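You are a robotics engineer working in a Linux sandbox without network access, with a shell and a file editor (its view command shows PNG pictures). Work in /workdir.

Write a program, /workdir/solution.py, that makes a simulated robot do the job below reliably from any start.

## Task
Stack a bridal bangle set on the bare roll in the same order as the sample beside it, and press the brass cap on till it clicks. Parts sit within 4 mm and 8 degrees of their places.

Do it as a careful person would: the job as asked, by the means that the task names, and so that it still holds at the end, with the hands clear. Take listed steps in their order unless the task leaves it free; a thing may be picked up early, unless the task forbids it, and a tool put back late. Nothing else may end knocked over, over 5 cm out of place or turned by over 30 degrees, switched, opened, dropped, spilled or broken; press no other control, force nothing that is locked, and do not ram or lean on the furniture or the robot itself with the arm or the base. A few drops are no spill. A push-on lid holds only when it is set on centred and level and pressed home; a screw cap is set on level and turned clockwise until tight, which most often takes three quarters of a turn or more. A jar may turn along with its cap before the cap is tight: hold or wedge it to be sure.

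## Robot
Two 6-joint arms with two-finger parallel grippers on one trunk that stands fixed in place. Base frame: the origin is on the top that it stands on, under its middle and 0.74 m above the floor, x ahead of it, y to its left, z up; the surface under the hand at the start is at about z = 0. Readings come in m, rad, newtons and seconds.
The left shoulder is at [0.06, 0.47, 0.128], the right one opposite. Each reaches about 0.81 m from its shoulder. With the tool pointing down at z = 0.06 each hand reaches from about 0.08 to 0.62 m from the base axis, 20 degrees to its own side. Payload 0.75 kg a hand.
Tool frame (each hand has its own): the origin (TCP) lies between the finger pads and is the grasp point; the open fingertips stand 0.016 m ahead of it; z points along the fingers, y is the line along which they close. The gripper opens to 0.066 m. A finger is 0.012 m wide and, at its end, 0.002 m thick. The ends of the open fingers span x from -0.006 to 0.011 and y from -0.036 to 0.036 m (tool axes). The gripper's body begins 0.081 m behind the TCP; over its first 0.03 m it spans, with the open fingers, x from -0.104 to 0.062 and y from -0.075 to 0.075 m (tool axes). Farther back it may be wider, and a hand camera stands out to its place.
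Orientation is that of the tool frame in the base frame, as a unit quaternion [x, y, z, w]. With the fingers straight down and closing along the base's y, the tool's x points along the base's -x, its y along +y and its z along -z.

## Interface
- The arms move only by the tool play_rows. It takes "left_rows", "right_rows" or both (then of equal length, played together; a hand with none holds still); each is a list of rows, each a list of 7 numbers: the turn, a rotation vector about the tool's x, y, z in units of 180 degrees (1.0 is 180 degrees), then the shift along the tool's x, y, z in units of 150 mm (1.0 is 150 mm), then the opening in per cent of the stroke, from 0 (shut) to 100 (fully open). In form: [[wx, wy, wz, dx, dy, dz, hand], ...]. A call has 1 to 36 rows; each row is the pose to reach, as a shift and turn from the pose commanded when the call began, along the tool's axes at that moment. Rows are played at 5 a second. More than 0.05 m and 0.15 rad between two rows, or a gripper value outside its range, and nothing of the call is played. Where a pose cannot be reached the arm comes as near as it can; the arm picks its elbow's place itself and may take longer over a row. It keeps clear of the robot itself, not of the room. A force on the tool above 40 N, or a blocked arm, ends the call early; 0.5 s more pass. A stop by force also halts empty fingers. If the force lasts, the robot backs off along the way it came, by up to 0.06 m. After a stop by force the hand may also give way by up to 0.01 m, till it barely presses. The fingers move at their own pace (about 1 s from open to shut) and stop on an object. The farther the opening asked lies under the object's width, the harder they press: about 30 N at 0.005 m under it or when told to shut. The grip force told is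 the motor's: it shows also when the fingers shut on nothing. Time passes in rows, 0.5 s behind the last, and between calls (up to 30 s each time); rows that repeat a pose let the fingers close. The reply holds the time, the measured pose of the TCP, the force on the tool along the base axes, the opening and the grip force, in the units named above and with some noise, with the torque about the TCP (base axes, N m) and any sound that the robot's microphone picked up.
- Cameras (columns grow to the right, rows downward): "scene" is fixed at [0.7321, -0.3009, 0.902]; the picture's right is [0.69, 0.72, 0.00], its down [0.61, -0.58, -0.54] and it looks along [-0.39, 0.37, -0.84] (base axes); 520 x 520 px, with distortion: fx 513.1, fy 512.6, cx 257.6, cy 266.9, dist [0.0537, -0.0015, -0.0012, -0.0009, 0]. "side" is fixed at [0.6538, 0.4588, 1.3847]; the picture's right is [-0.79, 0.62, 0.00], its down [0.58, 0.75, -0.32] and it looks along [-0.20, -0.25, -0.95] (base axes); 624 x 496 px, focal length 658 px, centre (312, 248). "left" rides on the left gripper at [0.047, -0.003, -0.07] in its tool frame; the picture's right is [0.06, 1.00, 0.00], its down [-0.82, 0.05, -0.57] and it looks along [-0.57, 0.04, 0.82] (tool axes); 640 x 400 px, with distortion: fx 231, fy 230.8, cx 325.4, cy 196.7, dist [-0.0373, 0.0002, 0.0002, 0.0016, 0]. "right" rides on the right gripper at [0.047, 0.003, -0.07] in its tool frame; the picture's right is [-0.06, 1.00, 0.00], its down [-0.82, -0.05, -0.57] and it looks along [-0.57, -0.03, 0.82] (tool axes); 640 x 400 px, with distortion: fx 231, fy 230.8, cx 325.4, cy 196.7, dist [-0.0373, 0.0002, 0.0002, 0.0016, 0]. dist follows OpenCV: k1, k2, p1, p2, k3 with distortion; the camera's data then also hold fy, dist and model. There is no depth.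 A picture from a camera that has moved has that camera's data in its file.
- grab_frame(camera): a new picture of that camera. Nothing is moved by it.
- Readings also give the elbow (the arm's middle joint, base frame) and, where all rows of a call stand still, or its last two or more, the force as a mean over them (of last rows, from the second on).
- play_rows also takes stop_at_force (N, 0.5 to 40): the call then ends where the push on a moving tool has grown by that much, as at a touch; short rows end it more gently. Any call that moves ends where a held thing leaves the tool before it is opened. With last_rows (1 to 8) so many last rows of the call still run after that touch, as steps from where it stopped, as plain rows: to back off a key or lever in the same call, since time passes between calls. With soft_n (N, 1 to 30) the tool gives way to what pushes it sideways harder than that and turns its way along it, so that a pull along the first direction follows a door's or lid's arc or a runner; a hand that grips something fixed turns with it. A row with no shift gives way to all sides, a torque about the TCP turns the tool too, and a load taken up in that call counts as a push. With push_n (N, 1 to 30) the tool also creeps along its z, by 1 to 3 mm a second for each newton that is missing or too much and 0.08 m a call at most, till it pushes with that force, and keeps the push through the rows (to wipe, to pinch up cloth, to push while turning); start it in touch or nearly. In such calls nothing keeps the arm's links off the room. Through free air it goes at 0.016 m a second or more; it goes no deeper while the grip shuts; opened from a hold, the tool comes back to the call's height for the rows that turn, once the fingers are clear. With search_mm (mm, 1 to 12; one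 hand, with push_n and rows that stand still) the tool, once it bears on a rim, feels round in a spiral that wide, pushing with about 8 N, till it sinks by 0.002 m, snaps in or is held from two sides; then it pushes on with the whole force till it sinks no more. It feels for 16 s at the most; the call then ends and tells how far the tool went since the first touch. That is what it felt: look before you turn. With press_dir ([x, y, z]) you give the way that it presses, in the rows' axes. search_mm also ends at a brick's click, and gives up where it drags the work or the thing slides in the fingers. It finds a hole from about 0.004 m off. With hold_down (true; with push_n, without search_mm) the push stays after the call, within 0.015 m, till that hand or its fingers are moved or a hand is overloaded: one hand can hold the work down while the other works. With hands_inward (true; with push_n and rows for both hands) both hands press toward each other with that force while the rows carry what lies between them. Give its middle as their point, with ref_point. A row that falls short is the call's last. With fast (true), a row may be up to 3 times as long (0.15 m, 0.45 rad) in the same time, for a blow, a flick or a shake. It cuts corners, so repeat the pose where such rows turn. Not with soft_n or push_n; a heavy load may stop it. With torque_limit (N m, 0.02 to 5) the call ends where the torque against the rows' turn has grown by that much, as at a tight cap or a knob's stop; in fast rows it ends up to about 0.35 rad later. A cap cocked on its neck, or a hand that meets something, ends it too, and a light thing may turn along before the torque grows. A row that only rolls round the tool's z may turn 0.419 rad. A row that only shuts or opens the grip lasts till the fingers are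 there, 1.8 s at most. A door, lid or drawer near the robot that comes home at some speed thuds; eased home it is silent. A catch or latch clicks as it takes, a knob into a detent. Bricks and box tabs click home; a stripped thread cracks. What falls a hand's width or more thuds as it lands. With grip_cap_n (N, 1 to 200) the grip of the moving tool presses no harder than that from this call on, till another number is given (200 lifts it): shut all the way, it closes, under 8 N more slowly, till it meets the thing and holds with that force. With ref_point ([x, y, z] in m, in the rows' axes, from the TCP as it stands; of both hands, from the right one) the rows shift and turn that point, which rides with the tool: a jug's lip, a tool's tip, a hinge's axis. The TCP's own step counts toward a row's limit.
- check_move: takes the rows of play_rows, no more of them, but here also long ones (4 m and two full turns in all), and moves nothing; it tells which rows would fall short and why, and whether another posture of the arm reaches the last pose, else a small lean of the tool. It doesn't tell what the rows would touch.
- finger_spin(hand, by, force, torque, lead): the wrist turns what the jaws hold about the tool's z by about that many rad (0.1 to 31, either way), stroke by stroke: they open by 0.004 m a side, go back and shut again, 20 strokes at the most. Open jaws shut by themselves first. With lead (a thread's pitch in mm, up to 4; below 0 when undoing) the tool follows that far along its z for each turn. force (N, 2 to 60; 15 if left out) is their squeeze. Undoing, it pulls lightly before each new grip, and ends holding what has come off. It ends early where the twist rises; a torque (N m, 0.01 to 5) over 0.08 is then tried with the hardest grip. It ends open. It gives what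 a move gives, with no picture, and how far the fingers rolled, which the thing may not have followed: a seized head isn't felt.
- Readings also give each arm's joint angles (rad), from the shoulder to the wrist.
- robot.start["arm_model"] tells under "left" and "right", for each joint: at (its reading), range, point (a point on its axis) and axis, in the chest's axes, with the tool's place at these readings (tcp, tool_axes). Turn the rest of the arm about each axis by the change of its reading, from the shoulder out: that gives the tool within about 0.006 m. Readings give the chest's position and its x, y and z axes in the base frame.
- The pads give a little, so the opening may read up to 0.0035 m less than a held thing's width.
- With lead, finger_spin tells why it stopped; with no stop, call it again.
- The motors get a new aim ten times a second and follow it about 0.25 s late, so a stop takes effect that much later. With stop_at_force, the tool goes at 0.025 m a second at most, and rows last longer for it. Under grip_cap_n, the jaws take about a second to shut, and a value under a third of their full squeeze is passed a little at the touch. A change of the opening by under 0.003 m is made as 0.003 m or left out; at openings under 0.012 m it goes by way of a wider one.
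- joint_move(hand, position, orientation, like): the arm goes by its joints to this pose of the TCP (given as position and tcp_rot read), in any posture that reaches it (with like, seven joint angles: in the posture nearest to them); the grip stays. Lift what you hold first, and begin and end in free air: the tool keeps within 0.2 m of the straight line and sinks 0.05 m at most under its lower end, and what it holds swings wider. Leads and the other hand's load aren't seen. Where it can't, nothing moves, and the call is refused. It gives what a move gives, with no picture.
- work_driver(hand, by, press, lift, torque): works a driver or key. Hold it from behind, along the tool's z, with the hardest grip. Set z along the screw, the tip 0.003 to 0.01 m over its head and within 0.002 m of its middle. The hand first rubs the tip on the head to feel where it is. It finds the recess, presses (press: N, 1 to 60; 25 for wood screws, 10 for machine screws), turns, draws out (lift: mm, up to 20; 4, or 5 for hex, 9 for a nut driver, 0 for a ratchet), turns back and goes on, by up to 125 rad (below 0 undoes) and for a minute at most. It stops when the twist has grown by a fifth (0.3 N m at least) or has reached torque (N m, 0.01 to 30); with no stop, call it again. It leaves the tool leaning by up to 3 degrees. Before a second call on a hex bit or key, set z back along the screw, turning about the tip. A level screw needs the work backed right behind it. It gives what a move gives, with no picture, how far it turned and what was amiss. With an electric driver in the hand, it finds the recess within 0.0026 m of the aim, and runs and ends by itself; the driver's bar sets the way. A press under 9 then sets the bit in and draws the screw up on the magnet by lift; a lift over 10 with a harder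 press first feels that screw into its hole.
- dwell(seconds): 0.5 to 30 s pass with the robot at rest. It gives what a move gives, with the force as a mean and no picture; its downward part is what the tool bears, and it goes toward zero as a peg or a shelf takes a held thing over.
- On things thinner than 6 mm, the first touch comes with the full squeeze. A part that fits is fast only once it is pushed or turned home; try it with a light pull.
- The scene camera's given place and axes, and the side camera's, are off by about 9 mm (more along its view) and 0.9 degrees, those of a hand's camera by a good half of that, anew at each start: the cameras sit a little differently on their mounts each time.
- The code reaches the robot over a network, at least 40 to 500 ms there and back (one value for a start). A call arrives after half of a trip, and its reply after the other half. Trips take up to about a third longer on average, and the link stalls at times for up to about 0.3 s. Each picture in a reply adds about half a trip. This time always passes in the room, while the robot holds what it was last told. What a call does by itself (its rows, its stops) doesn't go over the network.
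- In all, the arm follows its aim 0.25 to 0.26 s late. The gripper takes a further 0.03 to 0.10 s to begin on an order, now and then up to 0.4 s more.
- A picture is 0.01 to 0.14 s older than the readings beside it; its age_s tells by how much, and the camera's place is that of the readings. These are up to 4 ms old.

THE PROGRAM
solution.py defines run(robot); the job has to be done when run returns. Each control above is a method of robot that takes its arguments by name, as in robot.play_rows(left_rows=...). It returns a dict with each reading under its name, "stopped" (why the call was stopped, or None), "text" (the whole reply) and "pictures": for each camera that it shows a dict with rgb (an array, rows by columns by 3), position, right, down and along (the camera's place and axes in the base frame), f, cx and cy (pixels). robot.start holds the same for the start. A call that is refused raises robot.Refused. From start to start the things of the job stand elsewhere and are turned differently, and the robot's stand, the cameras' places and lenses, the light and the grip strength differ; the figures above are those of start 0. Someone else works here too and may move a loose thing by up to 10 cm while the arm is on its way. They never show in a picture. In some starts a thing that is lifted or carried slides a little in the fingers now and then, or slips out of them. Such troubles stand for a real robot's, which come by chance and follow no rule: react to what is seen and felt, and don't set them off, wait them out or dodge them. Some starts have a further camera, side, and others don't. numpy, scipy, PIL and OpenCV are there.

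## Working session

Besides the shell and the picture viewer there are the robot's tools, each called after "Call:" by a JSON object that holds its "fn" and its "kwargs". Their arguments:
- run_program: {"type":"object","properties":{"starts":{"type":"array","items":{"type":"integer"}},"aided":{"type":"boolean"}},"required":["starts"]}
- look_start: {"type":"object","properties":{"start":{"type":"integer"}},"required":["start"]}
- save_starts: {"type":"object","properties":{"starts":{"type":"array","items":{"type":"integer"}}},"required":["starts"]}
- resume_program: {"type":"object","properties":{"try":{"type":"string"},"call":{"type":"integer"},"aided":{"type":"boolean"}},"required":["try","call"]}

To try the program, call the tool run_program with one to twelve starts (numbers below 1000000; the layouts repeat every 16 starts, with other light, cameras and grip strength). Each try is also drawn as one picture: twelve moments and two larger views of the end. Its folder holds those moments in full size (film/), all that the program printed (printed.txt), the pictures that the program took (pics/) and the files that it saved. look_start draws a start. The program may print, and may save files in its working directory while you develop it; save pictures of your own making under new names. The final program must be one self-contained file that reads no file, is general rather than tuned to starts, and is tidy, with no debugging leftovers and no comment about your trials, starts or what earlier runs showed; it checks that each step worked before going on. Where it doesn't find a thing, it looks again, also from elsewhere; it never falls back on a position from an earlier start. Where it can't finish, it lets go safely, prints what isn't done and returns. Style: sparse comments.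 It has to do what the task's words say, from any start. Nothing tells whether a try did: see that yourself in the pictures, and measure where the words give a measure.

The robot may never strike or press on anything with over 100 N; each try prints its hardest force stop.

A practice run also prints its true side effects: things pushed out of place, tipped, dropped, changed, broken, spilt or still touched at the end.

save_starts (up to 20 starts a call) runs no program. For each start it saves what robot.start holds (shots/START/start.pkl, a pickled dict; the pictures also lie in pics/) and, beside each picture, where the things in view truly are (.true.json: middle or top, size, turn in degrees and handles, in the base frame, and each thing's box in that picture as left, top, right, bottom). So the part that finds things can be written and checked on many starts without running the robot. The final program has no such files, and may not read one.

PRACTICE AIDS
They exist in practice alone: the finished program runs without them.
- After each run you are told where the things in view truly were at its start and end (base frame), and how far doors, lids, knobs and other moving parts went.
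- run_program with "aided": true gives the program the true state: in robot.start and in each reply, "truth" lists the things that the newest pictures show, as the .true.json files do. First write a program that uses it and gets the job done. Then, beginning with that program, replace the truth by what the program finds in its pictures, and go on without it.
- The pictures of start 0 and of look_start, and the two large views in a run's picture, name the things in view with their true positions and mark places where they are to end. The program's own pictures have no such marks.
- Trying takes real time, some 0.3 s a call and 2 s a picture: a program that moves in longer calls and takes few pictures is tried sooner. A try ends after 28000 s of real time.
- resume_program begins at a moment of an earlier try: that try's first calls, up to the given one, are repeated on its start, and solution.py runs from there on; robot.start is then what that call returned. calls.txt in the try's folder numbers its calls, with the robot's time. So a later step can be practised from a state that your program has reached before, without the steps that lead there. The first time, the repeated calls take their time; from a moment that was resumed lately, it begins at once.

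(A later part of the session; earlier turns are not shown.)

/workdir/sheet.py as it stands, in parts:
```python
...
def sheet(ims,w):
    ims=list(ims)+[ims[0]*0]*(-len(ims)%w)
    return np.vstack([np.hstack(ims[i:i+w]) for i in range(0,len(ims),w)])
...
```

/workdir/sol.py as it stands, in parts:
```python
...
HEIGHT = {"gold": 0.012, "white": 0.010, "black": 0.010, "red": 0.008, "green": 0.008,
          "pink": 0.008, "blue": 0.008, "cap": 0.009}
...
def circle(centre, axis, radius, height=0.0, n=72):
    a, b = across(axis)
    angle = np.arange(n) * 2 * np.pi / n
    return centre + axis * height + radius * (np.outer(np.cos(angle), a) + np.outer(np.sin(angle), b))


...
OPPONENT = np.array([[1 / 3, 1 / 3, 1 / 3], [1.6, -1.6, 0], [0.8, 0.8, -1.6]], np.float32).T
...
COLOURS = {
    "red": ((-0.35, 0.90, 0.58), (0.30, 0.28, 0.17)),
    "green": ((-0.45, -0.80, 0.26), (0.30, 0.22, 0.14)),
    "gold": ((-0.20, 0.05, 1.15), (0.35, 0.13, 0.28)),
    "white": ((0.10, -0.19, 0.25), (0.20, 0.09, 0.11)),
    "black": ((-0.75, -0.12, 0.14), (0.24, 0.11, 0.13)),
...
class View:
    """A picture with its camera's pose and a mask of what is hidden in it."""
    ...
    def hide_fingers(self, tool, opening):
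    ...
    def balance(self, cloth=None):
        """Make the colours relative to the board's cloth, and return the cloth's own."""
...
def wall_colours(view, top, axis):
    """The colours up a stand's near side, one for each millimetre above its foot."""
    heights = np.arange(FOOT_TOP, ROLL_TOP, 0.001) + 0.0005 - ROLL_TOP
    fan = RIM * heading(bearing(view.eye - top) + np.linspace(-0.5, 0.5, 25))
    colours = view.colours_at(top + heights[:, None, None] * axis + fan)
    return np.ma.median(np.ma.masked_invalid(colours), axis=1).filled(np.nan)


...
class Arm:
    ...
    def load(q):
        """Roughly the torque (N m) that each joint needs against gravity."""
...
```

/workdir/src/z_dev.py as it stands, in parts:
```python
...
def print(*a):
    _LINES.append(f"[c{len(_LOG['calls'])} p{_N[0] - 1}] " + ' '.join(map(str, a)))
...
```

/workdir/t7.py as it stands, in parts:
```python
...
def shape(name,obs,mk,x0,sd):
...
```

```bash
cd /workdir && cat src/x_exp.py src/z_dev.py data.py sheet.py; cat start0/pics/000_scene.json; ls start0/pics shots/0 shots/0/pics
```

```text
def run(robot):
    job = Job(robot)
    for arm in job.arms:
        arm.anchor()
    for arm in job.arms[::-1]:
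        job.locate_fingers(arm)
        print(arm.side, 'mount', (inv(arm.told_mount) @ arm.mount)[:3, 3] * 1e3, np.degrees(turn_between(arm.told_mount, arm.mount)))
    views = job.survey()
    job.locate_stands(views)
    print('roll', job.roll, 'sample', job.sample)
    for p in job.parts:
        print(dict(p.votes), p.centre, versus(p.centre))
    for arm in job.arms: print(arm.errors)
    print(job.read_sample())


import pickle as _pk, sys as _sys, time as _time, builtins as _b, traceback as _tb
np.set_printoptions(precision=4, suppress=True, linewidth=200)
_LOG = dict(views=[], calls=[], fits=[]); _TRUTH = []; _N = [0]; _LINES = []
def print(*a):
    _LINES.append(f"[c{len(_LOG['calls'])} p{_N[0] - 1}] " + ' '.join(map(str, a)))
def versus(c):
    if not _TRUTH: return ''
    t = min(_TRUTH, key=lambda t: norm(np.array(t['centre'])[:2] - c[:2]))
    return f"<{t['name']} err {np.round((c - t['centre']) * 1e3, 1)} tilt {t['tilt']}>"
class _Spy:
    def __init__(s, r): s.r = r; s.start = r.start; s.Refused = r.Refused; _TRUTH[:] = r.start.get('truth') or []
    def __getattr__(s, n):
        def f(**k):
            try: r = getattr(s.r, n)(**k)
            except s.r.Refused as e:
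                print('REFUSED', n, e); raise
            if r.get('truth'): _TRUTH[:] = r['truth']
            if n == 'grab_frame':
                _N[0] += 1
            _LOG['calls'].append((n, k, {a: ({c: {x: y for x, y in p.items() if x != 'rgb'} for c, p in b.items()} if a == 'pictures' else b) for a, b in r.items()}))
            extra = [l for l in r.get('text', '').split('\n') if l and not l.startswith(('left_', 'right_', 'chest', 'clock', 'left joints', 'right joints'))]
            if n != 'grab_frame' and (extra or r.get('stopped')): print('NOTE', n, r.get('stopped'), extra)
            return r
        return f
_look = Arm.look
def _look2(s):
    v = _look(s); v.n = _N[0] - 1
    _LOG['views'].append(dict(n=v.n, side=s.side, pose=v.pose, mount=s.mount, opening=s.opening, cloth=s.cloth, tag=_sys._getframe(1).f_code.co_name, pic=_LOG['calls'][-1][2]['pictures'][s.side], truth=list(_TRUTH), call=len(_LOG['calls'])))
    return v
Arm.look = _look2
_fit = fit
def fit(view, outline, centre, axis=UP, **k):
    r = _fit(view, outline, centre, axis, **k); tag = _sys._getframe(1).f_code.co_name
    if tag != 'find_parts' or k.get('reach') == 3.0:
        _LOG['fits'].append(dict(n=view.n, tag=tag, what=(outline.func.__name__, outline.args), c0=centre, a0=axis, k=k, r=tuple(r), pose=view.pose, px=np.vstack([view.project(c[0]) for c in outline(view, r.centre, r.axis)]).astype(np.float32)))
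    return r
_move = Arm.move
def _move2(s, *p, **k):
    p0 = s.pose
    try: _move(s, *p, **k)
    finally: _LOG.setdefault('moves', []).append((_sys._getframe(1).f_code.co_name, s.side, len(_LOG['calls']), p0, p[-1], s.pose, s.angles_for(p[-1]) - s.angles_for(p0), s.angles_for(p[-1]) - s.angles(s.reading), s.lag_trim.copy()))
Arm.move = _move2
_run = run
def run(robot):
    t = _time.time(), _time.process_time()
    try: _run(_Spy(robot))
    except Exception: _b.print(_tb.format_exc()[-900:]); print(_tb.format_exc())
    finally:
        print('real %.0f cpu %.0f' % (_time.time() - t[0], _time.process_time() - t[1]))
        _pk.dump(_LOG, open('dev.pkl', 'wb')); open('dev.txt', 'w').write('\n'.join(_LINES) + '\n')
        _b.print('\n'.join(l[:160] for l in _LINES[-2:]))
import pickle,glob,cv2,numpy as np,json,re
from sheet import sheet
np.set_printoptions(precision=4,suppress=True,linewidth=170)
def load(run):
    d=pickle.load(open(glob.glob(f'runs/{run}/**/log.pkl',recursive=True)[0],'rb'))
    fs=[f for f in sorted(glob.glob(f'runs/{run}/pics/*.png'),key=lambda f:int(f.split('/')[-1].split('_')[0])) if '/000_' not in f]
    L=d['log']; fs=fs[len(fs)-len(L):]
    for e,f in zip(L,fs):
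        e['file']=f; e['pic']['rgb']=cv2.imread(f)[...,::-1].copy()
    return L,d['model']
def truth(s):
    th={}
    for f in glob.glob(f'shots/{s%16}/pics/*.true.json'):
        for t in json.load(open(f))['things']: th[(t['name'],tuple(t['centre']))]=t
    return list(th.values())
def save(f,ims,w):
    cv2.imwrite(f,sheet(ims,w)[...,::-1])
import cv2,numpy as np,sys,glob,os
def sheet(ims,w):
    ims=list(ims)+[ims[0]*0]*(-len(ims)%w)
    return np.vstack([np.hstack(ims[i:i+w]) for i in range(0,len(ims),w)])
if __name__=='__main__':
    out,w,sc=sys.argv[1],int(sys.argv[2]),float(sys.argv[3])
    ims=[]
    for f in sys.argv[4:]:
        im=cv2.imread(f); im=cv2.resize(im,None,fx=sc,fy=sc,interpolation=cv2.INTER_AREA if sc<1 else cv2.INTER_CUBIC)
        if ims: im=cv2.resize(im,ims[0].shape[1::-1])
        cv2.putText(im,os.path.basename(f)[:-4],(3,im.shape[0]-6),0,.5,(0,255,255),1); ims.append(im)
    cv2.imwrite(out,sheet(ims,w))
{"position": [0.7321, -0.3009, 0.902], "right": [0.6902, 0.7237, 0.0], "down": [0.6102, -0.5819, -0.5376], "along": [-0.3891, 0.3711, -0.8432], "f": 513.1, "cx": 257.6, "cy": 266.9, "fy": 512.6, "dist": [0.0537, -0.0015, -0.0012, -0.0009, 0], "model": "radial", "age_s": 0.107}shots/0:
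pics
start.pkl

shots/0/pics:
000_left.json
000_left.png
000_left.true.json
000_right.json
000_right.png
000_right.true.json
000_scene.json
000_scene.png
000_scene.true.json
000_side.json
000_side.png
000_side.true.json

start0/pics:
000_left.json
000_left.png
000_right.json
000_right.png
000_scene.json
000_scene.png
000_side.json
000_side.png
```

View /workdir/start0/pics/000_scene.png

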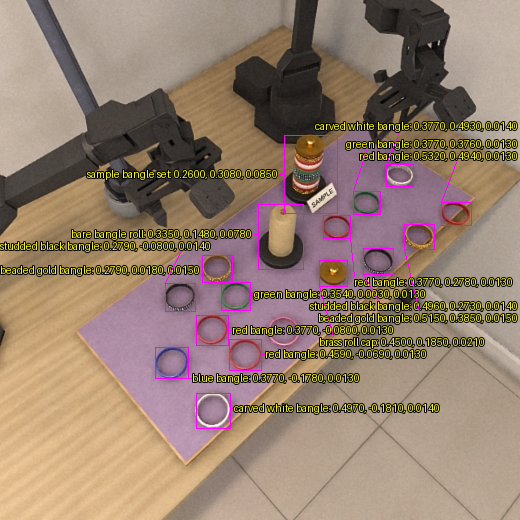

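Call:
{"fn": "run_program", "kwargs": {"starts": [0,1,2,3], "aided": true}}

```text
start 0: the program ran to its end; ended at 169 s after 68 calls; force stops 0; side effects: none; picture: runs/006_start0/film.png
truly, at the start (base frame, m): bare bangle roll middle [0.335, 0.148, 0.078], turned 90.0 degrees; beaded gold bangle middle [0.279, 0.018, 0.015], turned 90.0 degrees; red bangle middle [0.532, 0.494, 0.013], turned 98.0 degrees; carved white bangle middle [0.497, -0.181, 0.014], turned 125.0 degrees; red bangle middle [0.377, 0.278, 0.013], turned 90.0 degrees; green bangle middle [0.354, 0.003, 0.013], turned 175.0 degrees; studded black bangle middle [0.496, 0.273, 0.014], turned 3.0 degrees; studded black bangle middle [0.279, -0.08, 0.014], turned 90.0 degrees; green bangle middle [0.377, 0.376, 0.013], turned 90.0 degrees; red bangle middle [0.377, -0.08, 0.013], turned 90.0 degrees; carved white bangle middle [0.377, 0.493, 0.014], turned -61.0 degrees; red bangle middle [0.459, -0.069, 0.013], turned -164.0 degrees; beaded gold bangle middle [0.515, 0.385, 0.015], turned -13.0 degrees; brass roll cap middle [0.45, 0.185, 0.021], turned -95.0 degrees; sample bangle set middle [0.26, 0.308, 0.085], turned 90.0 degrees; blue bangle middle [0.377, -0.178, 0.013], turned 90.0 degrees
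truly, at the end (base frame, m): bare bangle roll middle [0.335, 0.148, 0.078], turned 90.0 degrees; beaded gold bangle middle [0.279, 0.018, 0.015], turned 90.0 degrees; red bangle middle [0.532, 0.494, 0.013], turned 98.0 degrees; carved white bangle middle [0.497, -0.181, 0.014], turned 125.0 degrees; red bangle middle [0.377, 0.278, 0.013], turned 90.0 degrees; green bangle middle [0.354, 0.003, 0.013], turned 175.0 degrees; studded black bangle middle [0.496, 0.273, 0.014], turned 3.0 degrees; studded black bangle middle [0.279, -0.08, 0.014], turned 90.0 degrees; green bangle middle [0.377, 0.376, 0.013], turned 90.0 degrees; red bangle middle [0.377, -0.08, 0.013], turned 90.0 degrees; carved white bangle middle [0.377, 0.493, 0.014], turned -61.0 degrees; red bangle middle [0.459, -0.069, 0.013], turned -164.0 degrees; beaded gold bangle middle [0.515, 0.385, 0.015], turned -13.0 degrees; brass roll cap middle [0.45, 0.185, 0.021], turned -95.0 degrees; sample bangle set middle [0.26, 0.308, 0.085], turned 90.0 degrees; purple work board middle [0.365, 0.148, 0.005], turned 90.0 degrees
[c68 p29] ['gold', 'red', 'white', 'red', 'green', 'black', 'black', 'green', 'red', 'white', 'red', 'gold']
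[c68 p29] real 106 cpu 14

start 1: the program ran to its end; ended at 173 s after 67 calls; force stops 0; side effects: none; picture: runs/006_start1/film.png
truly, at the start (base frame, m): bare bangle roll middle [0.316, 0.024, 0.078], turned 168.0 degrees; beaded gold bangle middle [0.259, -0.088, 0.015], turned 88.0 degrees; red bangle middle [0.535, 0.368, 0.012], turned -2.0 degrees; carved white bangle middle [0.491, -0.291, 0.014], turned -47.0 degrees; red bangle middle [0.365, 0.169, 0.013], turned 88.0 degrees; green bangle middle [0.357, -0.091, 0.013], turned 88.0 degrees; studded black bangle middle [0.466, 0.128, 0.014], turned -87.0 degrees; studded black bangle middle [0.256, -0.186, 0.014], turned 88.0 degrees; green bangle middle [0.368, 0.267, 0.013], turned 88.0 degrees; red bangle middle [0.364, -0.192, 0.013], turned 167.0 degrees; carved white bangle middle [0.407, 0.461, 0.013], turned -42.0 degrees; red bangle middle [0.452, -0.192, 0.013], turned 88.0 degrees; beaded gold bangle middle [0.531, 0.287, 0.014], turned 165.0 degrees; brass roll cap middle [0.479, 0.04, 0.021], turned -7.0 degrees; sample bangle set middle [0.249, 0.202, 0.085], turned 88.0 degrees; purple work board middle [0.349, 0.039, 0.005], turned 88.0 degrees
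truly, at the end (base frame, m): bare bangle roll middle [0.316, 0.024, 0.078], turned 168.0 degrees; beaded gold bangle middle [0.259, -0.088, 0.015], turned 88.0 degrees; red bangle middle [0.535, 0.368, 0.012], turned -2.0 degrees; carved white bangle middle [0.491, -0.291, 0.014], turned -47.0 degrees; red bangle middle [0.365, 0.169, 0.013], turned 88.0 degrees; green bangle middle [0.357, -0.091, 0.013], turned 88.0 degrees; studded black bangle middle [0.466, 0.128, 0.014], turned -87.0 degrees; studded black bangle middle [0.256, -0.186, 0.014], turned 88.0 degrees; green bangle middle [0.368, 0.267, 0.013], turned 88.0 degrees; red bangle middle [0.364, -0.192, 0.013], turned 167.0 degrees; carved white bangle middle [0.407, 0.461, 0.013], turned -42.0 degrees; red bangle middle [0.452, -0.192, 0.013], turned 88.0 degrees; beaded gold bangle middle [0.531, 0.287, 0.014], turned 165.0 degrees; brass roll cap middle [0.479, 0.04, 0.021], turned -7.0 degrees; sample bangle set middle [0.249, 0.202, 0.085], turned 88.0 degrees; purple work board middle [0.349, 0.039, 0.005], turned 88.0 degrees
[c67 p29] ['gold', 'red', 'white', 'red', 'green', 'black', 'black', 'green', 'red', 'white', 'red', 'gold']
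[c67 p29] real 107 cpu 13

start 2: the program ran to its end; ended at 179 s after 72 calls; force stops 0; side effects: none; picture: runs/006_start2/film.png
truly, at the start (base frame, m): bare bangle roll middle [0.32, -0.023, 0.078], turned 89.0 degrees; beaded gold bangle middle [0.27, -0.114, 0.015], turned -88.0 degrees; red bangle middle [0.53, 0.309, 0.013], turned -102.0 degrees; carved white bangle middle [0.511, -0.378, 0.014], turned -131.0 degrees; red bangle middle [0.365, 0.106, 0.013], turned 89.0 degrees; green bangle middle [0.359, -0.154, 0.013], turned 89.0 degrees; studded black bangle middle [0.532, 0.067, 0.012], turned -114.0 degrees; studded black bangle middle [0.277, -0.332, 0.014], turned -82.0 degrees; green bangle middle [0.361, 0.229, 0.013], turned 70.0 degrees; red bangle middle [0.357, -0.252, 0.013], turned 89.0 degrees; carved white bangle middle [0.368, 0.335, 0.014], turned 36.0 degrees; red bangle middle [0.513, -0.257, 0.013], turned -42.0 degrees; beaded gold bangle middle [0.509, 0.223, 0.015], turned -95.0 degrees; brass roll cap middle [0.442, -0.058, 0.021], turned 168.0 degrees; sample bangle set middle [0.249, 0.139, 0.085], turned 89.0 degrees; purple work board middle [0.35, -0.024, 0.005], turned 89.0 degrees
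truly, at the end (base frame, m): bare bangle roll middle [0.32, -0.023, 0.078], turned 89.0 degrees; beaded gold bangle middle [0.27, -0.114, 0.015], turned -88.0 degrees; red bangle middle [0.53, 0.309, 0.013], turned -102.0 degrees; carved white bangle middle [0.511, -0.378, 0.014], turned -131.0 degrees; red bangle middle [0.365, 0.106, 0.013], turned 89.0 degrees; green bangle middle [0.359, -0.154, 0.013], turned 89.0 degrees; studded black bangle middle [0.532, 0.067, 0.012], turned -114.0 degrees; studded black bangle middle [0.277, -0.332, 0.014], turned -82.0 degrees; green bangle middle [0.361, 0.229, 0.013], turned 70.0 degrees; red bangle middle [0.357, -0.252, 0.013], turned 89.0 degrees; carved white bangle middle [0.368, 0.335, 0.014], turned 36.0 degrees; red bangle middle [0.513, -0.257, 0.013], turned -42.0 degrees; beaded gold bangle middle [0.509, 0.223, 0.015], turned -95.0 degrees; brass roll cap middle [0.442, -0.058, 0.021], turned 168.0 degrees; sample bangle set middle [0.249, 0.139, 0.085], turned 89.0 degrees; purple work board middle [0.35, -0.024, 0.005], turned 89.0 degrees
[c72 p30] ['gold', 'red', 'white', 'red', 'green', 'black', 'black', 'green', 'red', 'white', 'red', 'gold']
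[c72 p30] real 113 cpu 14

start 3: the program ran to its end; ended at 147 s after 67 calls; force stops 0; side effects: none; picture: runs/006_start3/film.png
truly, at the start (base frame, m): bare bangle roll middle [0.31, 0.118, 0.078], turned 90.0 degrees; beaded gold bangle middle [0.227, -0.024, 0.015], turned -65.0 degrees; red bangle middle [0.435, 0.425, 0.013], turned 143.0 degrees; carved white bangle middle [0.492, -0.29, 0.013], turned 36.0 degrees; red bangle middle [0.352, 0.248, 0.013], turned 90.0 degrees; green bangle middle [0.361, -0.008, 0.013], turned -95.0 degrees; studded black bangle middle [0.439, 0.229, 0.014], turned 87.0 degrees; studded black bangle middle [0.254, -0.11, 0.014], turned 90.0 degrees; green bangle middle [0.369, 0.328, 0.013], turned 80.0 degrees; red bangle middle [0.352, -0.11, 0.013], turned 90.0 degrees; carved white bangle middle [0.368, 0.529, 0.014], turned -20.0 degrees; red bangle middle [0.45, -0.11, 0.013], turned 90.0 degrees; beaded gold bangle middle [0.473, 0.335, 0.015], turned -169.0 degrees; brass roll cap middle [0.412, 0.103, 0.021], turned -90.0 degrees; sample bangle set middle [0.235, 0.278, 0.085], turned 90.0 degrees; purple work board middle [0.34, 0.118, 0.005], turned 90.0 degrees
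truly, at the end (base frame, m): bare bangle roll middle [0.31, 0.118, 0.078], turned 90.0 degrees; beaded gold bangle middle [0.227, -0.024, 0.015], turned -65.0 degrees; red bangle middle [0.435, 0.425, 0.013], turned 143.0 degrees; carved white bangle middle [0.492, -0.29, 0.013], turned 36.0 degrees; red bangle middle [0.352, 0.248, 0.013], turned 90.0 degrees; green bangle middle [0.361, -0.008, 0.013], turned -95.0 degrees; studded black bangle middle [0.439, 0.229, 0.014], turned 87.0 degrees; studded black bangle middle [0.254, -0.11, 0.014], turned 90.0 degrees; green bangle middle [0.369, 0.328, 0.013], turned 80.0 degrees; red bangle middle [0.352, -0.11, 0.013], turned 90.0 degrees; carved white bangle middle [0.368, 0.529, 0.014], turned -20.0 degrees; red bangle middle [0.45, -0.11, 0.013], turned 90.0 degrees; beaded gold bangle middle [0.473, 0.335, 0.015], turned -169.0 degrees; brass roll cap middle [0.412, 0.103, 0.021], turned -90.0 degrees; sample bangle set middle [0.235, 0.278, 0.085], turned 90.0 degrees; boxed cuff middle [0.235, -0.545, 0.034], turned 180.0 degrees
[c67 p29] ['gold', 'red', 'white', 'red', 'green', 'black', 'black', 'green', 'red', 'white', 'red', 'gold']
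[c67 p29] real 100 cpu 14
```

```bash
cd /workdir && for s in 0 2; do cut -c1-260 runs/006_start$s/dev.txt; done; for s in 1 3; do grep -E "roll |sample|NOTE|REFUSED" runs/006_start$s/dev.txt | cut -c1-260; done
```

```text
[c10 p3] right mount [ 1.7274  1.4875 -7.6785] [-0.3009 -0.1575 -0.117 ]
[c16 p5] left mount [-1.1136 -5.4261  2.563 ] [-0.2878  0.0752  0.0387]
[c53 p23] roll [0.3311 0.1506 0.1375] sample [0.2471 0.3066 0.1375]
[c53 p23] {'gold': 6} [0.5097 0.3891 0.0151] <beaded gold bangle err [-5.3  4.1  0.1] tilt 0>
[c53 p23] {'red': 6} [0.3718 0.2796 0.0134] <red bangle err [-5.2  1.6  0.4] tilt 0>
[c53 p23] {'green': 6} [0.371  0.3777 0.0129] <green bangle err [-6.   1.7 -0.1] tilt 0>
[c53 p23] {'red': 3} [0.526  0.4978 0.013 ] <red bangle err [-6.   3.8  0. ] tilt 0>
[c53 p23] {'pink': 11} [0.4708 0.0205 0.0121] <red bangle err [11.8 89.5 -0.9] tilt 0>
[c53 p23] {'black': 4} [ 0.2747 -0.0784  0.0132] <studded black bangle err [-4.3  1.6 -0.8] tilt 0>
[c53 p23] {'green': 6} [0.3501 0.0042 0.013 ] <green bangle err [-3.9  1.2 -0. ] tilt 0>
[c53 p23] {'red': 9} [ 0.3735 -0.0788  0.0137] <red bangle err [-3.5  1.2  0.7] tilt 0>
[c53 p23] {'red': 9} [ 0.4554 -0.0663  0.0136] <red bangle err [-3.6  2.7  0.6] tilt 0>
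[c53 p23] {'black': 6} [0.4907 0.2771 0.0134] <studded black bangle err [-5.3  4.1 -0.6] tilt 0>
[c53 p23] {'blue': 9} [ 0.3741 -0.1766  0.0134] <blue bangle err [-2.9  1.4  0.4] tilt 0>
[c53 p23] {'black': 3, 'white': 6} [ 0.4947 -0.1773  0.0137] <carved white bangle err [-2.3  3.7 -0.3] tilt 0>
[c53 p23] {'cap': 9} [0.4453 0.1879 0.0138] <brass roll cap err [-4.7  2.9 -7.2] tilt 0>
[c53 p23] {'gold': 3} [0.2747 0.0188 0.0152] <beaded gold bangle err [-4.3  0.8  0.2] tilt 0>
[c53 p23] {'white': 3} [0.3706 0.495  0.0139] <carved white bangle err [-6.4  2.  -0.1] tilt 0>
[c53 p23] {'white': 1} [0.219  0.2902 0.0141] <sample bangle set err [-41.  -17.8 -70.9] tilt 0>
[c53 p23] {'cap': 1} [ 0.5834 -0.4653  0.0135] <carved white bangle err [  86.4 -284.3   -0.5] tilt 0>
[c53 p23] [ 0.5045  0.1442  0.4448 -0.137   1.3783  1.1046  0.      0.0163 -0.2197  0.      0.3468  0.      0.3636  0.1871 -0.2496 -0.1403 -0.7763  0.     -1.1136  0.7613  0.0848  0.6779 -1.6439  0.1546]
[c53 p23] [ 0.3158 -0.0005 -0.1497  0.4304 -0.2286  0.2461  0.      0.1377  0.2093  0.      0.7371  0.     -0.3636 -0.1871 -0.5322  0.577   0.5591 -0.     -0.8948  0.5743  0.6775  0.1526 -1.3916  0.0344]
[c56 p24] sample left Fit(centre=array([0.2453, 0.3117, 0.1371]), axis=array([-0.0001, -0.0002,  1.    ]), quality=np.float64(0.8125), seen=1.0) [] 6.0
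[c58 p25] sample left Fit(centre=array([0.246 , 0.3107, 0.1373]), axis=array([-0.0001,  0.    ,  1.    ]), quality=np.float64(0.6698564593301436), seen=1.0) ['gold', 'red', 'white', 'red', 'green', 'black', 'black', 'green', 'red', 'white', 'red', 'gold'] 5.33
[c61 p26] sample left Fit(centre=array([0.2444, 0.3092, 0.1373]), axis=array([0., 0., 1.]), quality=np.float64(0.8173076923076923), seen=1.0) ['gold'] 5.901404634399777
[c63 p27] sample left Fit(centre=array([0.2457, 0.311 , 0.1373]), axis=array([-0.0002, -0.0001,  1.    ]), quality=np.float64(0.8229665071770335), seen=1.0) [] 6.0
[c65 p28] sample left Fit(centre=array([0.245 , 0.3099, 0.1375]), axis=array([-0.,  0.,  1.]), quality=np.float64(0.8557692307692307), seen=1.0) [] 6.0
[c68 p29] sample left Fit(centre=array([0.2462, 0.31  , 0.1372]), axis=array([-0., -0.,  1.]), quality=np.float64(0.6826923076923077), seen=1.0) ['gold', 'red', 'white', 'red', 'green', 'black', 'black', 'green', 'red', 'white', 'red', 'gold'] 4.64687965518803
[c68 p29] ['gold', 'red', 'white', 'red', 'green', 'black', 'black', 'green', 'red', 'white', 'red', 'gold']
[c68 p29] real 106 cpu 14
[c10 p3] right mount [-1.7467 -3.5545  3.7187] [-0.1319 -0.159  -0.3696]
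[c16 p5] left mount [ 0.5787  3.9676 -9.0558] [ 0.0008  0.2529 -0.0107]
[c53 p23] roll [ 0.3143 -0.0239  0.1375] sample [0.2393 0.1381 0.1375]
[c53 p23] {'red': 7} [0.3609 0.1043 0.0132] <red bangle err [-4.1 -1.7  0.2] tilt 0>
[c53 p23] {'green': 6} [0.3569 0.2277 0.0129] <green bangle err [-4.1 -1.3 -0.1] tilt 0>
[c53 p23] {'white': 6} [0.3646 0.3336 0.0137] <carved white bangle err [-3.4 -1.4 -0.3] tilt 0>
[c53 p23] {'black': 2} [0.5266 0.0654 0.0138] <studded black bangle err [-5.4 -1.6  1.8] tilt 13>
[c53 p23] {'cap': 9} [ 0.4378 -0.0602  0.0137] <brass roll cap err [-4.2 -2.2 -7.3] tilt 0>
[c53 p23] {'red': 1, 'white': 1} [0.2374 0.142  0.0388] <red bangle err [-127.6   36.    25.8] tilt 0>
[c53 p23] {'gold': 5} [0.505  0.2208 0.0151] <beaded gold bangle err [-4.  -2.2  0.1] tilt 0>
[c53 p23] {'pink': 11} [ 0.4522 -0.1584  0.0126] <pink bangle err [-4.8 -2.4 -0.4] tilt 0>
[c53 p23] {'green': 7} [ 0.3541 -0.1563  0.0131] <green bangle err [-4.9 -2.3  0.1] tilt 0>
[c53 p23] {'red': 2} [0.5263 0.3073 0.013 ] <red bangle err [-3.7 -1.7  0. ] tilt 17>
[c53 p23] {'red': 5} [ 0.3518 -0.2544  0.0134] <red bangle err [-5.2 -2.4  0.4] tilt 0>
[c53 p23] {'gold': 3} [ 0.2652 -0.116   0.0152] <beaded gold bangle err [-4.8 -2.   0.2] tilt 0>
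[c53 p23] {'blue': 6} [ 0.3494 -0.3521  0.013 ] <blue bangle err [-5.6 -2.1  0. ] tilt 0>
[c53 p23] {'white': 5} [ 0.5058 -0.3808  0.014 ] <carved white bangle err [-5.2 -2.8 -0. ] tilt 0>
[c53 p23] {'black': 2} [ 0.2713 -0.3337  0.0135] <studded black bangle err [-5.7 -1.7 -0.5] tilt 0>
[c53 p23] {'red': 6} [ 0.5076 -0.26    0.0128] <red bangle err [-5.4 -3.  -0.2] tilt 0>
[c53 p23] [ 0.0292 -0.1327  0.2523 -0.469   0.5757  0.7138 -0.      0.1838  0.0967 -0.      0.3775  0.      0.0679  0.2081 -0.5493 -0.566  -0.0263 -0.     -0.9001  0.0136  0.4789 -0.0626 -0.2934  0.0999]
[c53 p23] [ 0.1239  0.3908  0.4641 -0.448   0.6291 -0.8115  0.     -0.0367  0.0346  0.      0.3385  0.     -0.0679 -0.2081 -0.21   -0.1927 -0.941  -0.     -0.5825  1.6585  0.2822 -0.8748 -0.1968 -0.1136]
[c56 p24] sample left Fit(centre=array([0.2358, 0.1388, 0.1373]), axis=array([-0.0001, -0.0001,  1.    ]), quality=np.float64(0.8325358851674641), seen=1.0) [] 6.0
[c59 p25] sample right Fit(centre=array([0.2363, 0.1363, 0.1376]), axis=array([ 0.0001, -0.    ,  1.    ]), quality=np.float64(0.8325358851674641), seen=1.0) ['gold', 'red', 'white', 'red', 'green', 'black', 'black'] 5.730531275211789
[c62 p26] sample left Fit(centre=array([0.2364, 0.1394, 0.1374]), axis=array([-0.0001, -0.    ,  1.    ]), quality=np.float64(0.8605769230769231), seen=1.0) [] 6.0
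[c64 p27] sample left Fit(centre=array([0.2349, 0.1381, 0.1374]), axis=array([-0.0001, -0.0001,  1.    ]), quality=np.float64(0.8181818181818182), seen=1.0) [] 6.0
[c66 p28] sample left Fit(centre=array([0.2373, 0.1391, 0.1373]), axis=array([-0.0001,  0.    ,  1.    ]), quality=np.float64(0.7799043062200957), seen=1.0) ['gold', 'red', 'white', 'red', 'green', 'black', 'black', 'green', 'red', 'white', 'red', 'gold'] 5.35
[c69 p29] sample left Fit(centre=array([0.2346, 0.1375, 0.1373]), axis=array([ 0.    , -0.0001,  1.    ]), quality=np.float64(0.8564593301435407), seen=1.0) [] 6.0
[c72 p30] sample left Fit(centre=array([0.2368, 0.1385, 0.1372]), axis=array([-0., -0.,  1.]), quality=np.float64(0.7368421052631579), seen=1.0) ['gold', 'red', 'white', 'red', 'green', 'black', 'black', 'green', 'red', 'white', 'red', 'gold'] 4.75341670182119
[c72 p30] ['gold', 'red', 'white', 'red', 'green', 'black', 'black', 'green', 'red', 'white', 'red', 'gold']
[c72 p30] real 113 cpu 14
[c53 p23] roll [0.3142 0.0227 0.1375] sample [0.2422 0.2027 0.1375]
[c53 p23] {'cap': 10, 'white': 1} [0.4772 0.0399 0.0147] <brass roll cap err [-1.8 -0.1 -6.3] tilt 0>
[c55 p24] sample right Fit(centre=array([0.2379, 0.201 , 0.1377]), axis=array([-0.0001,  0.    ,  1.    ]), quality=np.float64(0.7990430622009569), seen=1.0) ['gold', 'red', 'white', 'red', 'green', 'black', 'black', 'green'] 5.9053141211885425
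[c58 p25] sample left Fit(centre=array([0.2378, 0.2042, 0.1372]), axis=array([-0.0001, -0.0001,  1.    ]), quality=np.float64(0.8421052631578947), seen=1.0) [] 6.0
[c60 p26] sample left Fit(centre=array([0.2385, 0.2041, 0.1373]), axis=array([-0.0001, -0.    ,  1.    ]), quality=np.float64(0.7416267942583732), seen=1.0) ['gold', 'red', 'white', 'red', 'green', 'black', 'black', 'green', 'red', 'white', 'red', 'gold'] 5.44
[c62 p27] sample left Fit(centre=array([0.2368, 0.2026, 0.1374]), axis=array([0., 0., 1.]), quality=np.float64(0.8277511961722488), seen=1.0) [] 6.0
[c64 p28] sample left Fit(centre=array([0.2363, 0.2018, 0.1374]), axis=array([0., 0., 1.]), quality=np.float64(0.8277511961722488), seen=1.0) [] 6.0
[c67 p29] sample left Fit(centre=array([0.2393, 0.203 , 0.1372]), axis=array([-0., -0.,  1.]), quality=np.float64(0.7129186602870813), seen=1.0) ['gold', 'red', 'white', 'red', 'green', 'black', 'black', 'green', 'red', 'white', 'red', 'gold'] 4.70023950092096
[c53 p23] roll [0.3095 0.1189 0.1375] sample [0.2285 0.2779 0.1375]
[c53 p23] {'cap': 8} [0.4117 0.1027 0.0141] <brass roll cap err [-0.3 -0.3 -6.9] tilt 0>
[c56 p24] sample left Fit(centre=array([0.2254, 0.2792, 0.1377]), axis=array([-0.0001, -0.    ,  1.    ]), quality=np.float64(0.7894736842105263), seen=1.0) [] 6.0
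[c58 p25] sample left Fit(centre=array([0.2242, 0.2785, 0.1374]), axis=array([ 0.    , -0.0001,  1.    ]), quality=np.float64(0.861904761904762), seen=1.0) [] 6.0
[c61 p26] sample left Fit(centre=array([0.2267, 0.2799, 0.1376]), axis=array([-0.0001,  0.    ,  1.    ]), quality=np.float64(0.7511961722488039), seen=1.0) ['gold', 'red', 'white', 'red', 'green', 'black', 'black', 'green', 'red', 'white', 'red', 'gold'] 5.67
[c63 p27] sample left Fit(centre=array([0.2243, 0.2791, 0.1376]), axis=array([-0.    , -0.0001,  1.    ]), quality=np.float64(0.875), seen=1.0) [] 6.0
[c65 p28] sample left Fit(centre=array([0.2263, 0.28  , 0.1377]), axis=array([-0.0001,  0.    ,  1.    ]), quality=np.float64(0.7799043062200957), seen=1.0) [] 6.0
[c67 p29] sample left Fit(centre=array([0.227 , 0.2797, 0.1376]), axis=array([-0.0001,  0.0001,  1.    ]), quality=np.float64(0.7177033492822966), seen=1.0) ['gold', 'red', 'white', 'red', 'green', 'black', 'black', 'green', 'red', 'white', 'red', 'gold'] 5.03
```

```bash
cd /workdir && cat > dv.py <<'EOF'
import pickle,glob,cv2,numpy as np,sys,importlib
from sheet import sheet
import sol
np.set_printoptions(precision=4,suppress=True,linewidth=190)
class Run:
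    def __init__(s,name):
        s.dir=sorted(glob.glob(f'runs/{name}'))[-1]
        s.log=pickle.load(open(s.dir+'/dev.pkl','rb'))
        fs=sorted(glob.glob(s.dir+'/pics/*.png'),key=lambda f:int(f.split('/')[-1].split('_')[0]))
        s.files=[f for f in fs if '/000_' not in f]
        s.views={v['n']:v for v in s.log['views']}
    def rgb(s,n): return cv2.imread(s.files[n])[...,::-1].copy()
    def view(s,n):
        v=s.views[n]; pic=dict(v['pic'],rgb=s.rgb(n))
        w=sol.View(pic,v['pose']); w.n=n; w.tool=v['pose']@np.linalg.inv(v['mount']); w.hide_fingers(w.tool,v['opening']); w.cloth=w.balance(v['cloth']); w.rgb=pic['rgb']; w.meta=v
        return w
    def draw(s,n,scale=1,crop=None,fits=True):
        im=cv2.resize(s.rgb(n),None,fx=scale,fy=scale,interpolation=cv2.INTER_CUBIC)
        cols=[(0,255,0),(0,255,255),(255,255,0),(255,0,255),(0,0,255),(255,128,0)]
        if fits:
          for i,f in enumerate(f for f in s.log['fits'] if f['n']==n):
            for p in f['px']: cv2.circle(im,tuple(np.round(((p+.5)*scale-.5)).astype(int).tolist()),0 if scale<2 else 1,cols[i%6],-1)
        if crop: x0,y0,x1,y1=[int(c*scale) for c in crop]; im=im[y0:y1,x0:x1].copy()
        cv2.putText(im,f"{s.dir[5:]} p{n} {s.views[n]['tag'] if n in s.views else ''}",(3,im.shape[0]-6),0,.45,(255,255,0),1)
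        return im
def save(f,ims,w): cv2.imwrite(f,sheet(ims,w)[...,::-1])
if __name__=='__main__':
    # dv.py run cols scale crop|- n...
    r=Run(sys.argv[1]); crop=None if sys.argv[4]=='-' else list(map(int,sys.argv[4].split(',')))
    ns=[]
    for a in sys.argv[5:]:
        ns+=list(range(int(a.split('-')[0]),int(a.split('-')[-1])+1))
    save('v/o.png',[r.draw(n,float(sys.argv[3]),crop) for n in ns],int(sys.argv[2]))
EOF
ls runs/006_start0/pics | head -20; python3 dv.py 006_start0 2 1 - 24-29
```

```text
000_left.json
000_left.png
000_right.json
000_right.png
000_scene.json
000_scene.png
000_side.json
000_side.png
001_left.json
001_left.png
002_right.json
002_right.png
010_right.json
010_right.png
012_right.json
012_right.png
017_left.json
017_left.png
020_left.json
020_left.png
```

View /workdir/v/o.png

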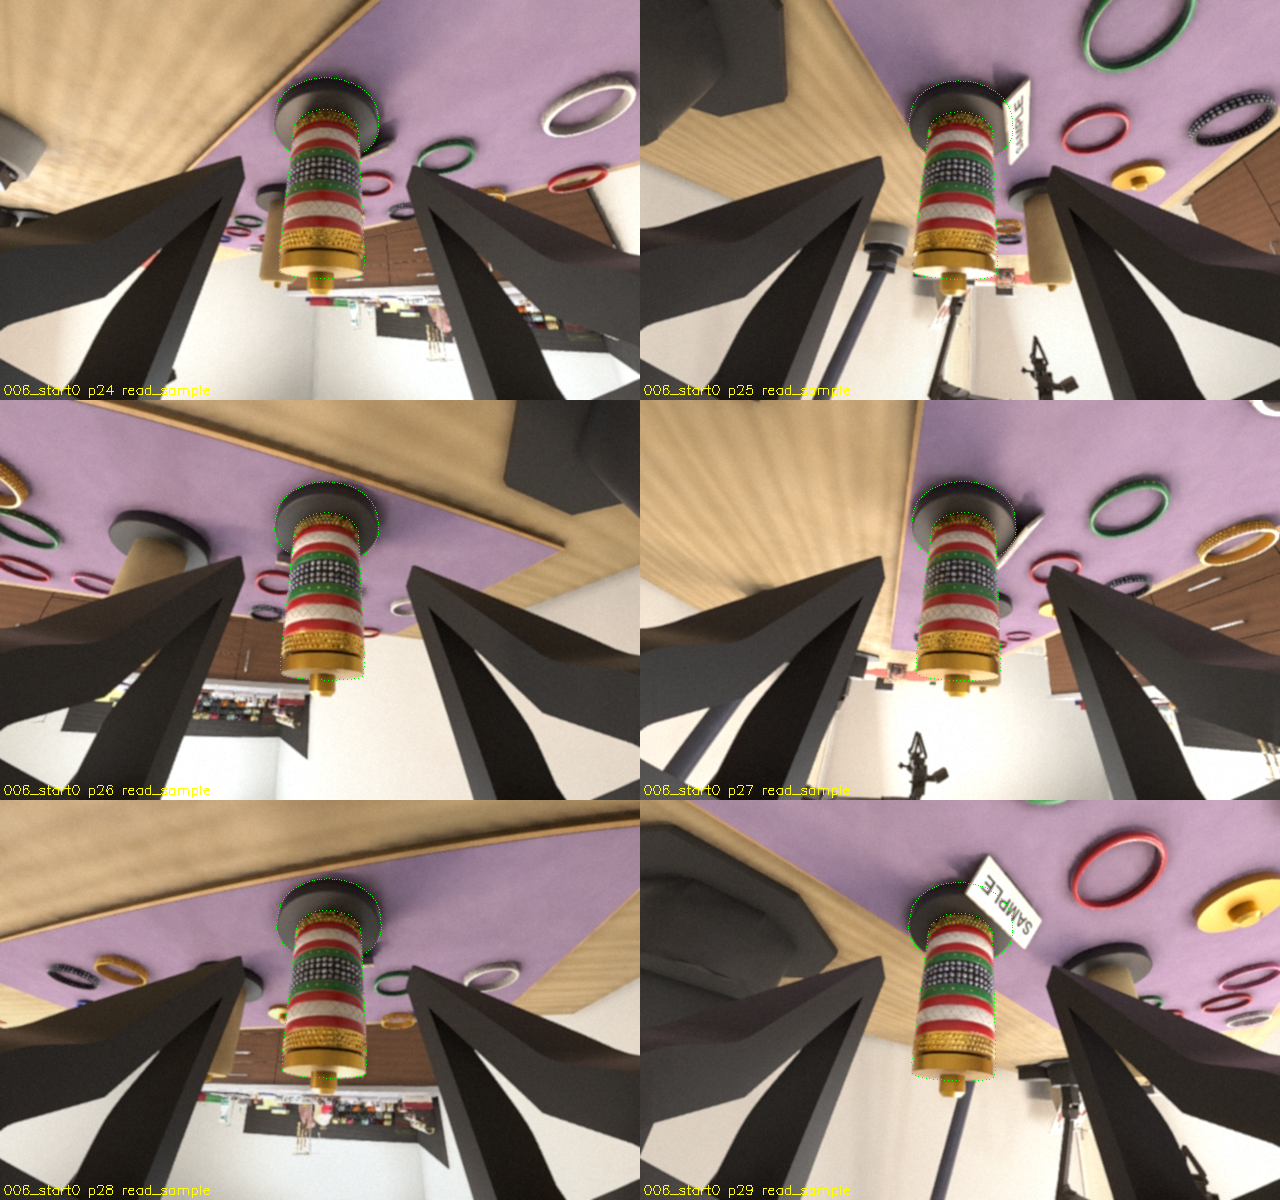

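```bash
cd /workdir && cat > t13.py <<'EOF'
from dv import *
from sol import *
order=['gold', 'red', 'white', 'red', 'green', 'black', 'black', 'green', 'red', 'white', 'red', 'gold']
D={}; strips=[]
for d in sorted(glob.glob('runs/006*')):
    r=Run(d[5:])
    for f in r.log['fits']:
        if f['tag']!='read_sample': continue
        v=r.view(f['n']); c=wall_colours(v,f['r'][0],f['r'][1])
        strips.append(np.repeat(np.clip(np.exp((c+v.cloth)@inv(OPPONENT))-20,0,255)[::-1,None],6,1))
        z=0
        for k in order:
            h=round(HEIGHT[k]*1000); D.setdefault(k,[]).append(c[z+2:z+h-2]); z+=h
for k,c in D.items():
    c=np.vstack(c); print(k,np.median(c,0),c.std(0),np.percentile(c,[3,97],axis=0).T.ravel(), COLOURS[k])
im=np.hstack(strips).astype(np.uint8); im=cv2.resize(im,None,fx=6,fy=6,interpolation=0)
z=0
for k in order:
    z+=round(HEIGHT[k]*1000); im[im.shape[0]-z*6,::2]=(0,255,255)
cv2.imwrite('v/o.png',im[...,::-1])
EOF
python3 t13.py
```

```text
gold [-0.6156  0.1796  1.4654] [0.3152 0.0718 0.2055] [-1.2923 -0.2967  0.0175  0.2709  1.0558  1.7867] ((-0.2, 0.05, 1.15), (0.35, 0.13, 0.28))
red [-0.8704  1.2722  0.9921] [0.1304 0.1643 0.1319] [-1.188  -0.6968  1.0723  1.6483  0.7885  1.2224] ((-0.35, 0.9, 0.58), (0.3, 0.28, 0.17))
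white [-0.1362 -0.1096  0.3223] [0.1316 0.0333 0.0703] [-0.2967  0.1543 -0.1778 -0.056   0.2104  0.4353] ((0.1, -0.19, 0.25), (0.2, 0.09, 0.11))
green [-0.8659 -0.8814  0.5188] [0.0844 0.1383 0.1079] [-0.9737 -0.6927 -1.2072 -0.6594  0.3441  0.6941] ((-0.45, -0.8, 0.26), (0.3, 0.22, 0.14))
black [-0.7336 -0.1757  0.1578] [0.1841 0.0485 0.0883] [-1.1549 -0.4665 -0.2418 -0.0524  0.0392  0.3469] ((-0.75, -0.12, 0.14), (0.24, 0.11, 0.13))
```

View /workdir/v/o.png

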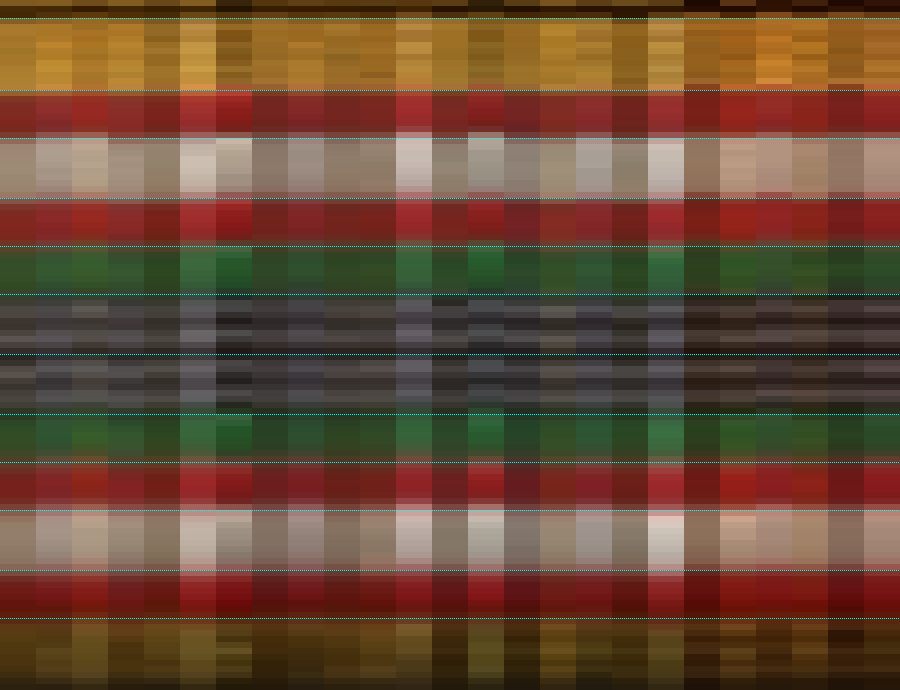

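```bash
cd /workdir && cat > mv.py <<'EOF'
from dv import *
from sol import *
r=Run(sys.argv[1]); a,b=(map(int,sys.argv[2].split('-')) if len(sys.argv)>2 else (0,10**6))
np.set_printoptions(precision=1,suppress=True,formatter={'float':lambda x:'%5.1f'%x})
for tag,side,c,p0,g,p,dq,eq,trim in r.log['moves']:
    if a<=c<=b: print('%-8s'%tag[:8],side[0],'c%d'%c,'d',np.round((g-p0)[:3,3]*1e3).astype(int),'err',(p-g)[:3,3]*1e3,''.join('+' if x>.001 else '-' if x<-.001 else '0' for x in dq),eq*1e3)
EOF
python3 mv.py 006_start2; python3 - <<'EOF'
import sys; sys.path.insert(0,'/workdir')
from dv import *
r=Run('006_start2')
print(r.log['calls'][20][2]['text']); print(r.log['calls'][21][2]['text'])
EOF
```

```text
travel   l c5 d [ -3 379  -8] err [  0.5  -0.7  -1.0] +-+--+ [ -0.4   1.2  -4.5   4.0   7.3  -2.1]
travel   r c6 d [ -12 -139  -66] err [  0.9   1.3  -0.2] --+--- [  2.0 -11.5   9.3  -5.2  -6.8  -1.7]
travel   r c11 d [  59 -130   24] err [  0.5  -1.5  -0.1] -+-++- [  5.4   2.3  -2.5  -0.0   6.2   5.4]
travel   l c12 d [ -60 -129  -22] err [  0.3   0.7  -0.3] --++-- [ -6.1  -1.4   0.9   4.4  -1.5  -5.4]
travel   l c17 d [  20 -121    0] err [ -0.5  -0.2  -0.5] -+--++ [  0.4   1.3  -3.2   1.8   2.8  -1.2]
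travel   l c19 d [ -64 -100    6] err [ -0.4   0.6  -0.2] -+--+- [  1.7   0.1  -0.7  -2.9  -2.6   0.4]
travel   l c21 d [ 64 -84  -2] err [  0.2  -0.5  -0.0] -+-+-+ [  2.2  -4.0   6.5  -5.1  -4.0   4.7]
travel   l c23 d [118  49  -3] err [  0.4   0.1   0.2] ++-++- [  0.1   2.3  -3.7  -2.2   4.1  -1.5]
travel   l c25 d [-33 114  -2] err [  1.8  -1.1   0.1] +-++-+ [  0.5  -3.5   5.2  -2.5   3.9   0.6]
travel   l c27 d [78 61  0] err [ -0.1  -0.2  -0.3] ++--+- [  0.6  -5.6   7.4   0.1  -7.6   4.1]
travel   l c29 d [ 10 140   1] err [  0.3   0.4   0.6] +-+--+ [  0.6  -2.3   5.5  -3.7  -4.9   2.5]
travel   l c31 d [-50  39   0] err [ -0.3  -0.4   0.7] +-+++- [  0.9   4.8  -3.5   0.3   4.3  -0.7]
travel   l c33 d [-140 -100   -1] err [  0.1  -0.5  -0.6] --++-- [ -0.6  -3.1   0.8   2.4  -0.2   2.4]
travel   l c35 d [ 59 131  23] err [  0.2   1.3  -1.0] ++--++ [ -5.3  -3.7   0.3   1.0  -1.5  -3.3]
travel   r c36 d [-40 251 -23] err [  0.5   1.4   0.6] ++-0-+ [  0.4  -6.2   9.2  -3.7  -5.5  -2.1]
travel   r c38 d [-59 102   4] err [ -0.4   0.1   0.3] ++-+++ [ -2.6  -0.5   1.8   2.9  -2.4  -1.6]
travel   r c40 d [60 82  0] err [  0.8  -1.2   0.3] ++---- [  0.8   4.6  -6.7   4.2   3.7  -6.6]
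travel   r c42 d [115 -45  -2] err [ -1.9   1.5  -0.7] -+-+++ [ -3.8   6.4 -14.0  -2.3   9.7   0.1]
travel   r c44 d [ -33 -115    0] err [ -0.3  -0.6  -0.3] --+--- [  0.4   6.4 -10.1   0.5   9.2   1.8]
travel   r c46 d [ 80 -59   0] err [ -0.4   0.2  -1.3] -+-+++ [  0.4  -3.9   1.1  -3.0  -4.1   3.9]
travel   r c48 d [  11 -140    1] err [ -0.6   0.6   0.2] --++-- [ -2.8   3.0  -3.3   2.4   2.2  -0.9]
travel   r c50 d [-50 -41   0] err [ -0.5  -0.2   0.4] --+-++ [  0.5   2.3  -1.6  -0.0  -0.0   3.7]
travel   r c52 d [-140  100    0] err [  0.4  -0.5   0.1] +-+--+ [  4.1  -2.0   2.3  -2.0  -2.4   0.5]
travel   r c54 d [  59 -130   22] err [ -1.3  -0.6  -0.7] -+-++- [  1.2   2.0  -4.3   1.1  -1.2   7.1]
travel   l c55 d [-149 -252 -122] err [ -0.2   0.1   0.4] --++-- [  3.0   2.3  -0.8  -5.5   0.2   5.4]
travel   l c57 d [148 250 123] err [  0.3  -0.3  -0.9] ++--++ [ -0.1  -1.3  -2.0   1.8   2.1  -5.1]
travel   r c58 d [-147  526 -122] err [ -1.0   0.6  -0.4] ++---+ [ -2.2  -1.8   1.4   0.7  -0.2  -1.2]
travel   r c60 d [ 149 -526  124] err [  1.2  -0.9  -0.5] --+++- [  0.8  -5.0   2.9   3.2   0.5   2.9]
travel   l c61 d [-101 -237 -122] err [  0.3  -0.1  -0.2] --+--+ [  0.4   0.5  -1.5   0.1   4.2   0.8]
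travel   l c63 d [-83 -47   0] err [ -0.1  -0.2   0.3] -+-++- [ -1.0  -0.9   3.0   4.1  -2.7  -7.8]
travel   l c65 d [130  35   0] err [ -0.7   0.4   0.8] ++--++ [  1.8   5.7  -2.5  -3.2   1.5  -0.3]
travel   l c68 d [-142  -83   -1] err [ -1.5   0.8  -0.7] -+-++- [  2.0   2.7  -4.1   4.6   2.5   9.1]
travel   l c71 d [179  47   1] err [  1.8   0.1  -0.1] ++--++ [ -0.9  -3.5   6.3  -4.2  -1.1  -2.3]
clock: 34.9
left_position: [0.2991, 0.0367, 0.2394]
left_tcp_rot: [0.46, 0.886, -0.029, 0.046]
left_wrist_force: [-5.8, 10.4, -5.0]
left_torque: [0.12, 0.08, 0.04]
left_opening: 0.066
left_finger_force: 0.0
left_joint angles: [1.066, 0.433, 0.0, 0.929, 0.0, 1.672, 0.11]
left_elbow: [0.1469, 0.313, 0.3751]
right_position: [0.3419, -0.4721, 0.2595]
right_tcp_rot: [0.001, 1.0, 0.0, 0.003]
right_wrist_force: [-1.6, -0.4, -0.7]
right_torque: [0.01, -0.09, -0.04]
right_opening: 0.066
right_finger_force: 0.0
right_joint angles: [-0.007, -0.255, 0.0, 1.74, 0.0, 1.651, -0.007]
right_elbow: [0.0421, -0.47, 0.4331]
left joints allow a turn about the tool's z of: [3.142, -2.967]
chest position: [-0.0001, 0.0001, 0.1281]
chest axes: [[1.0, 0.0, 0.0], [0.0, 1.0, 0.0], [0.0, 0.0, 1.0]]
taken
```

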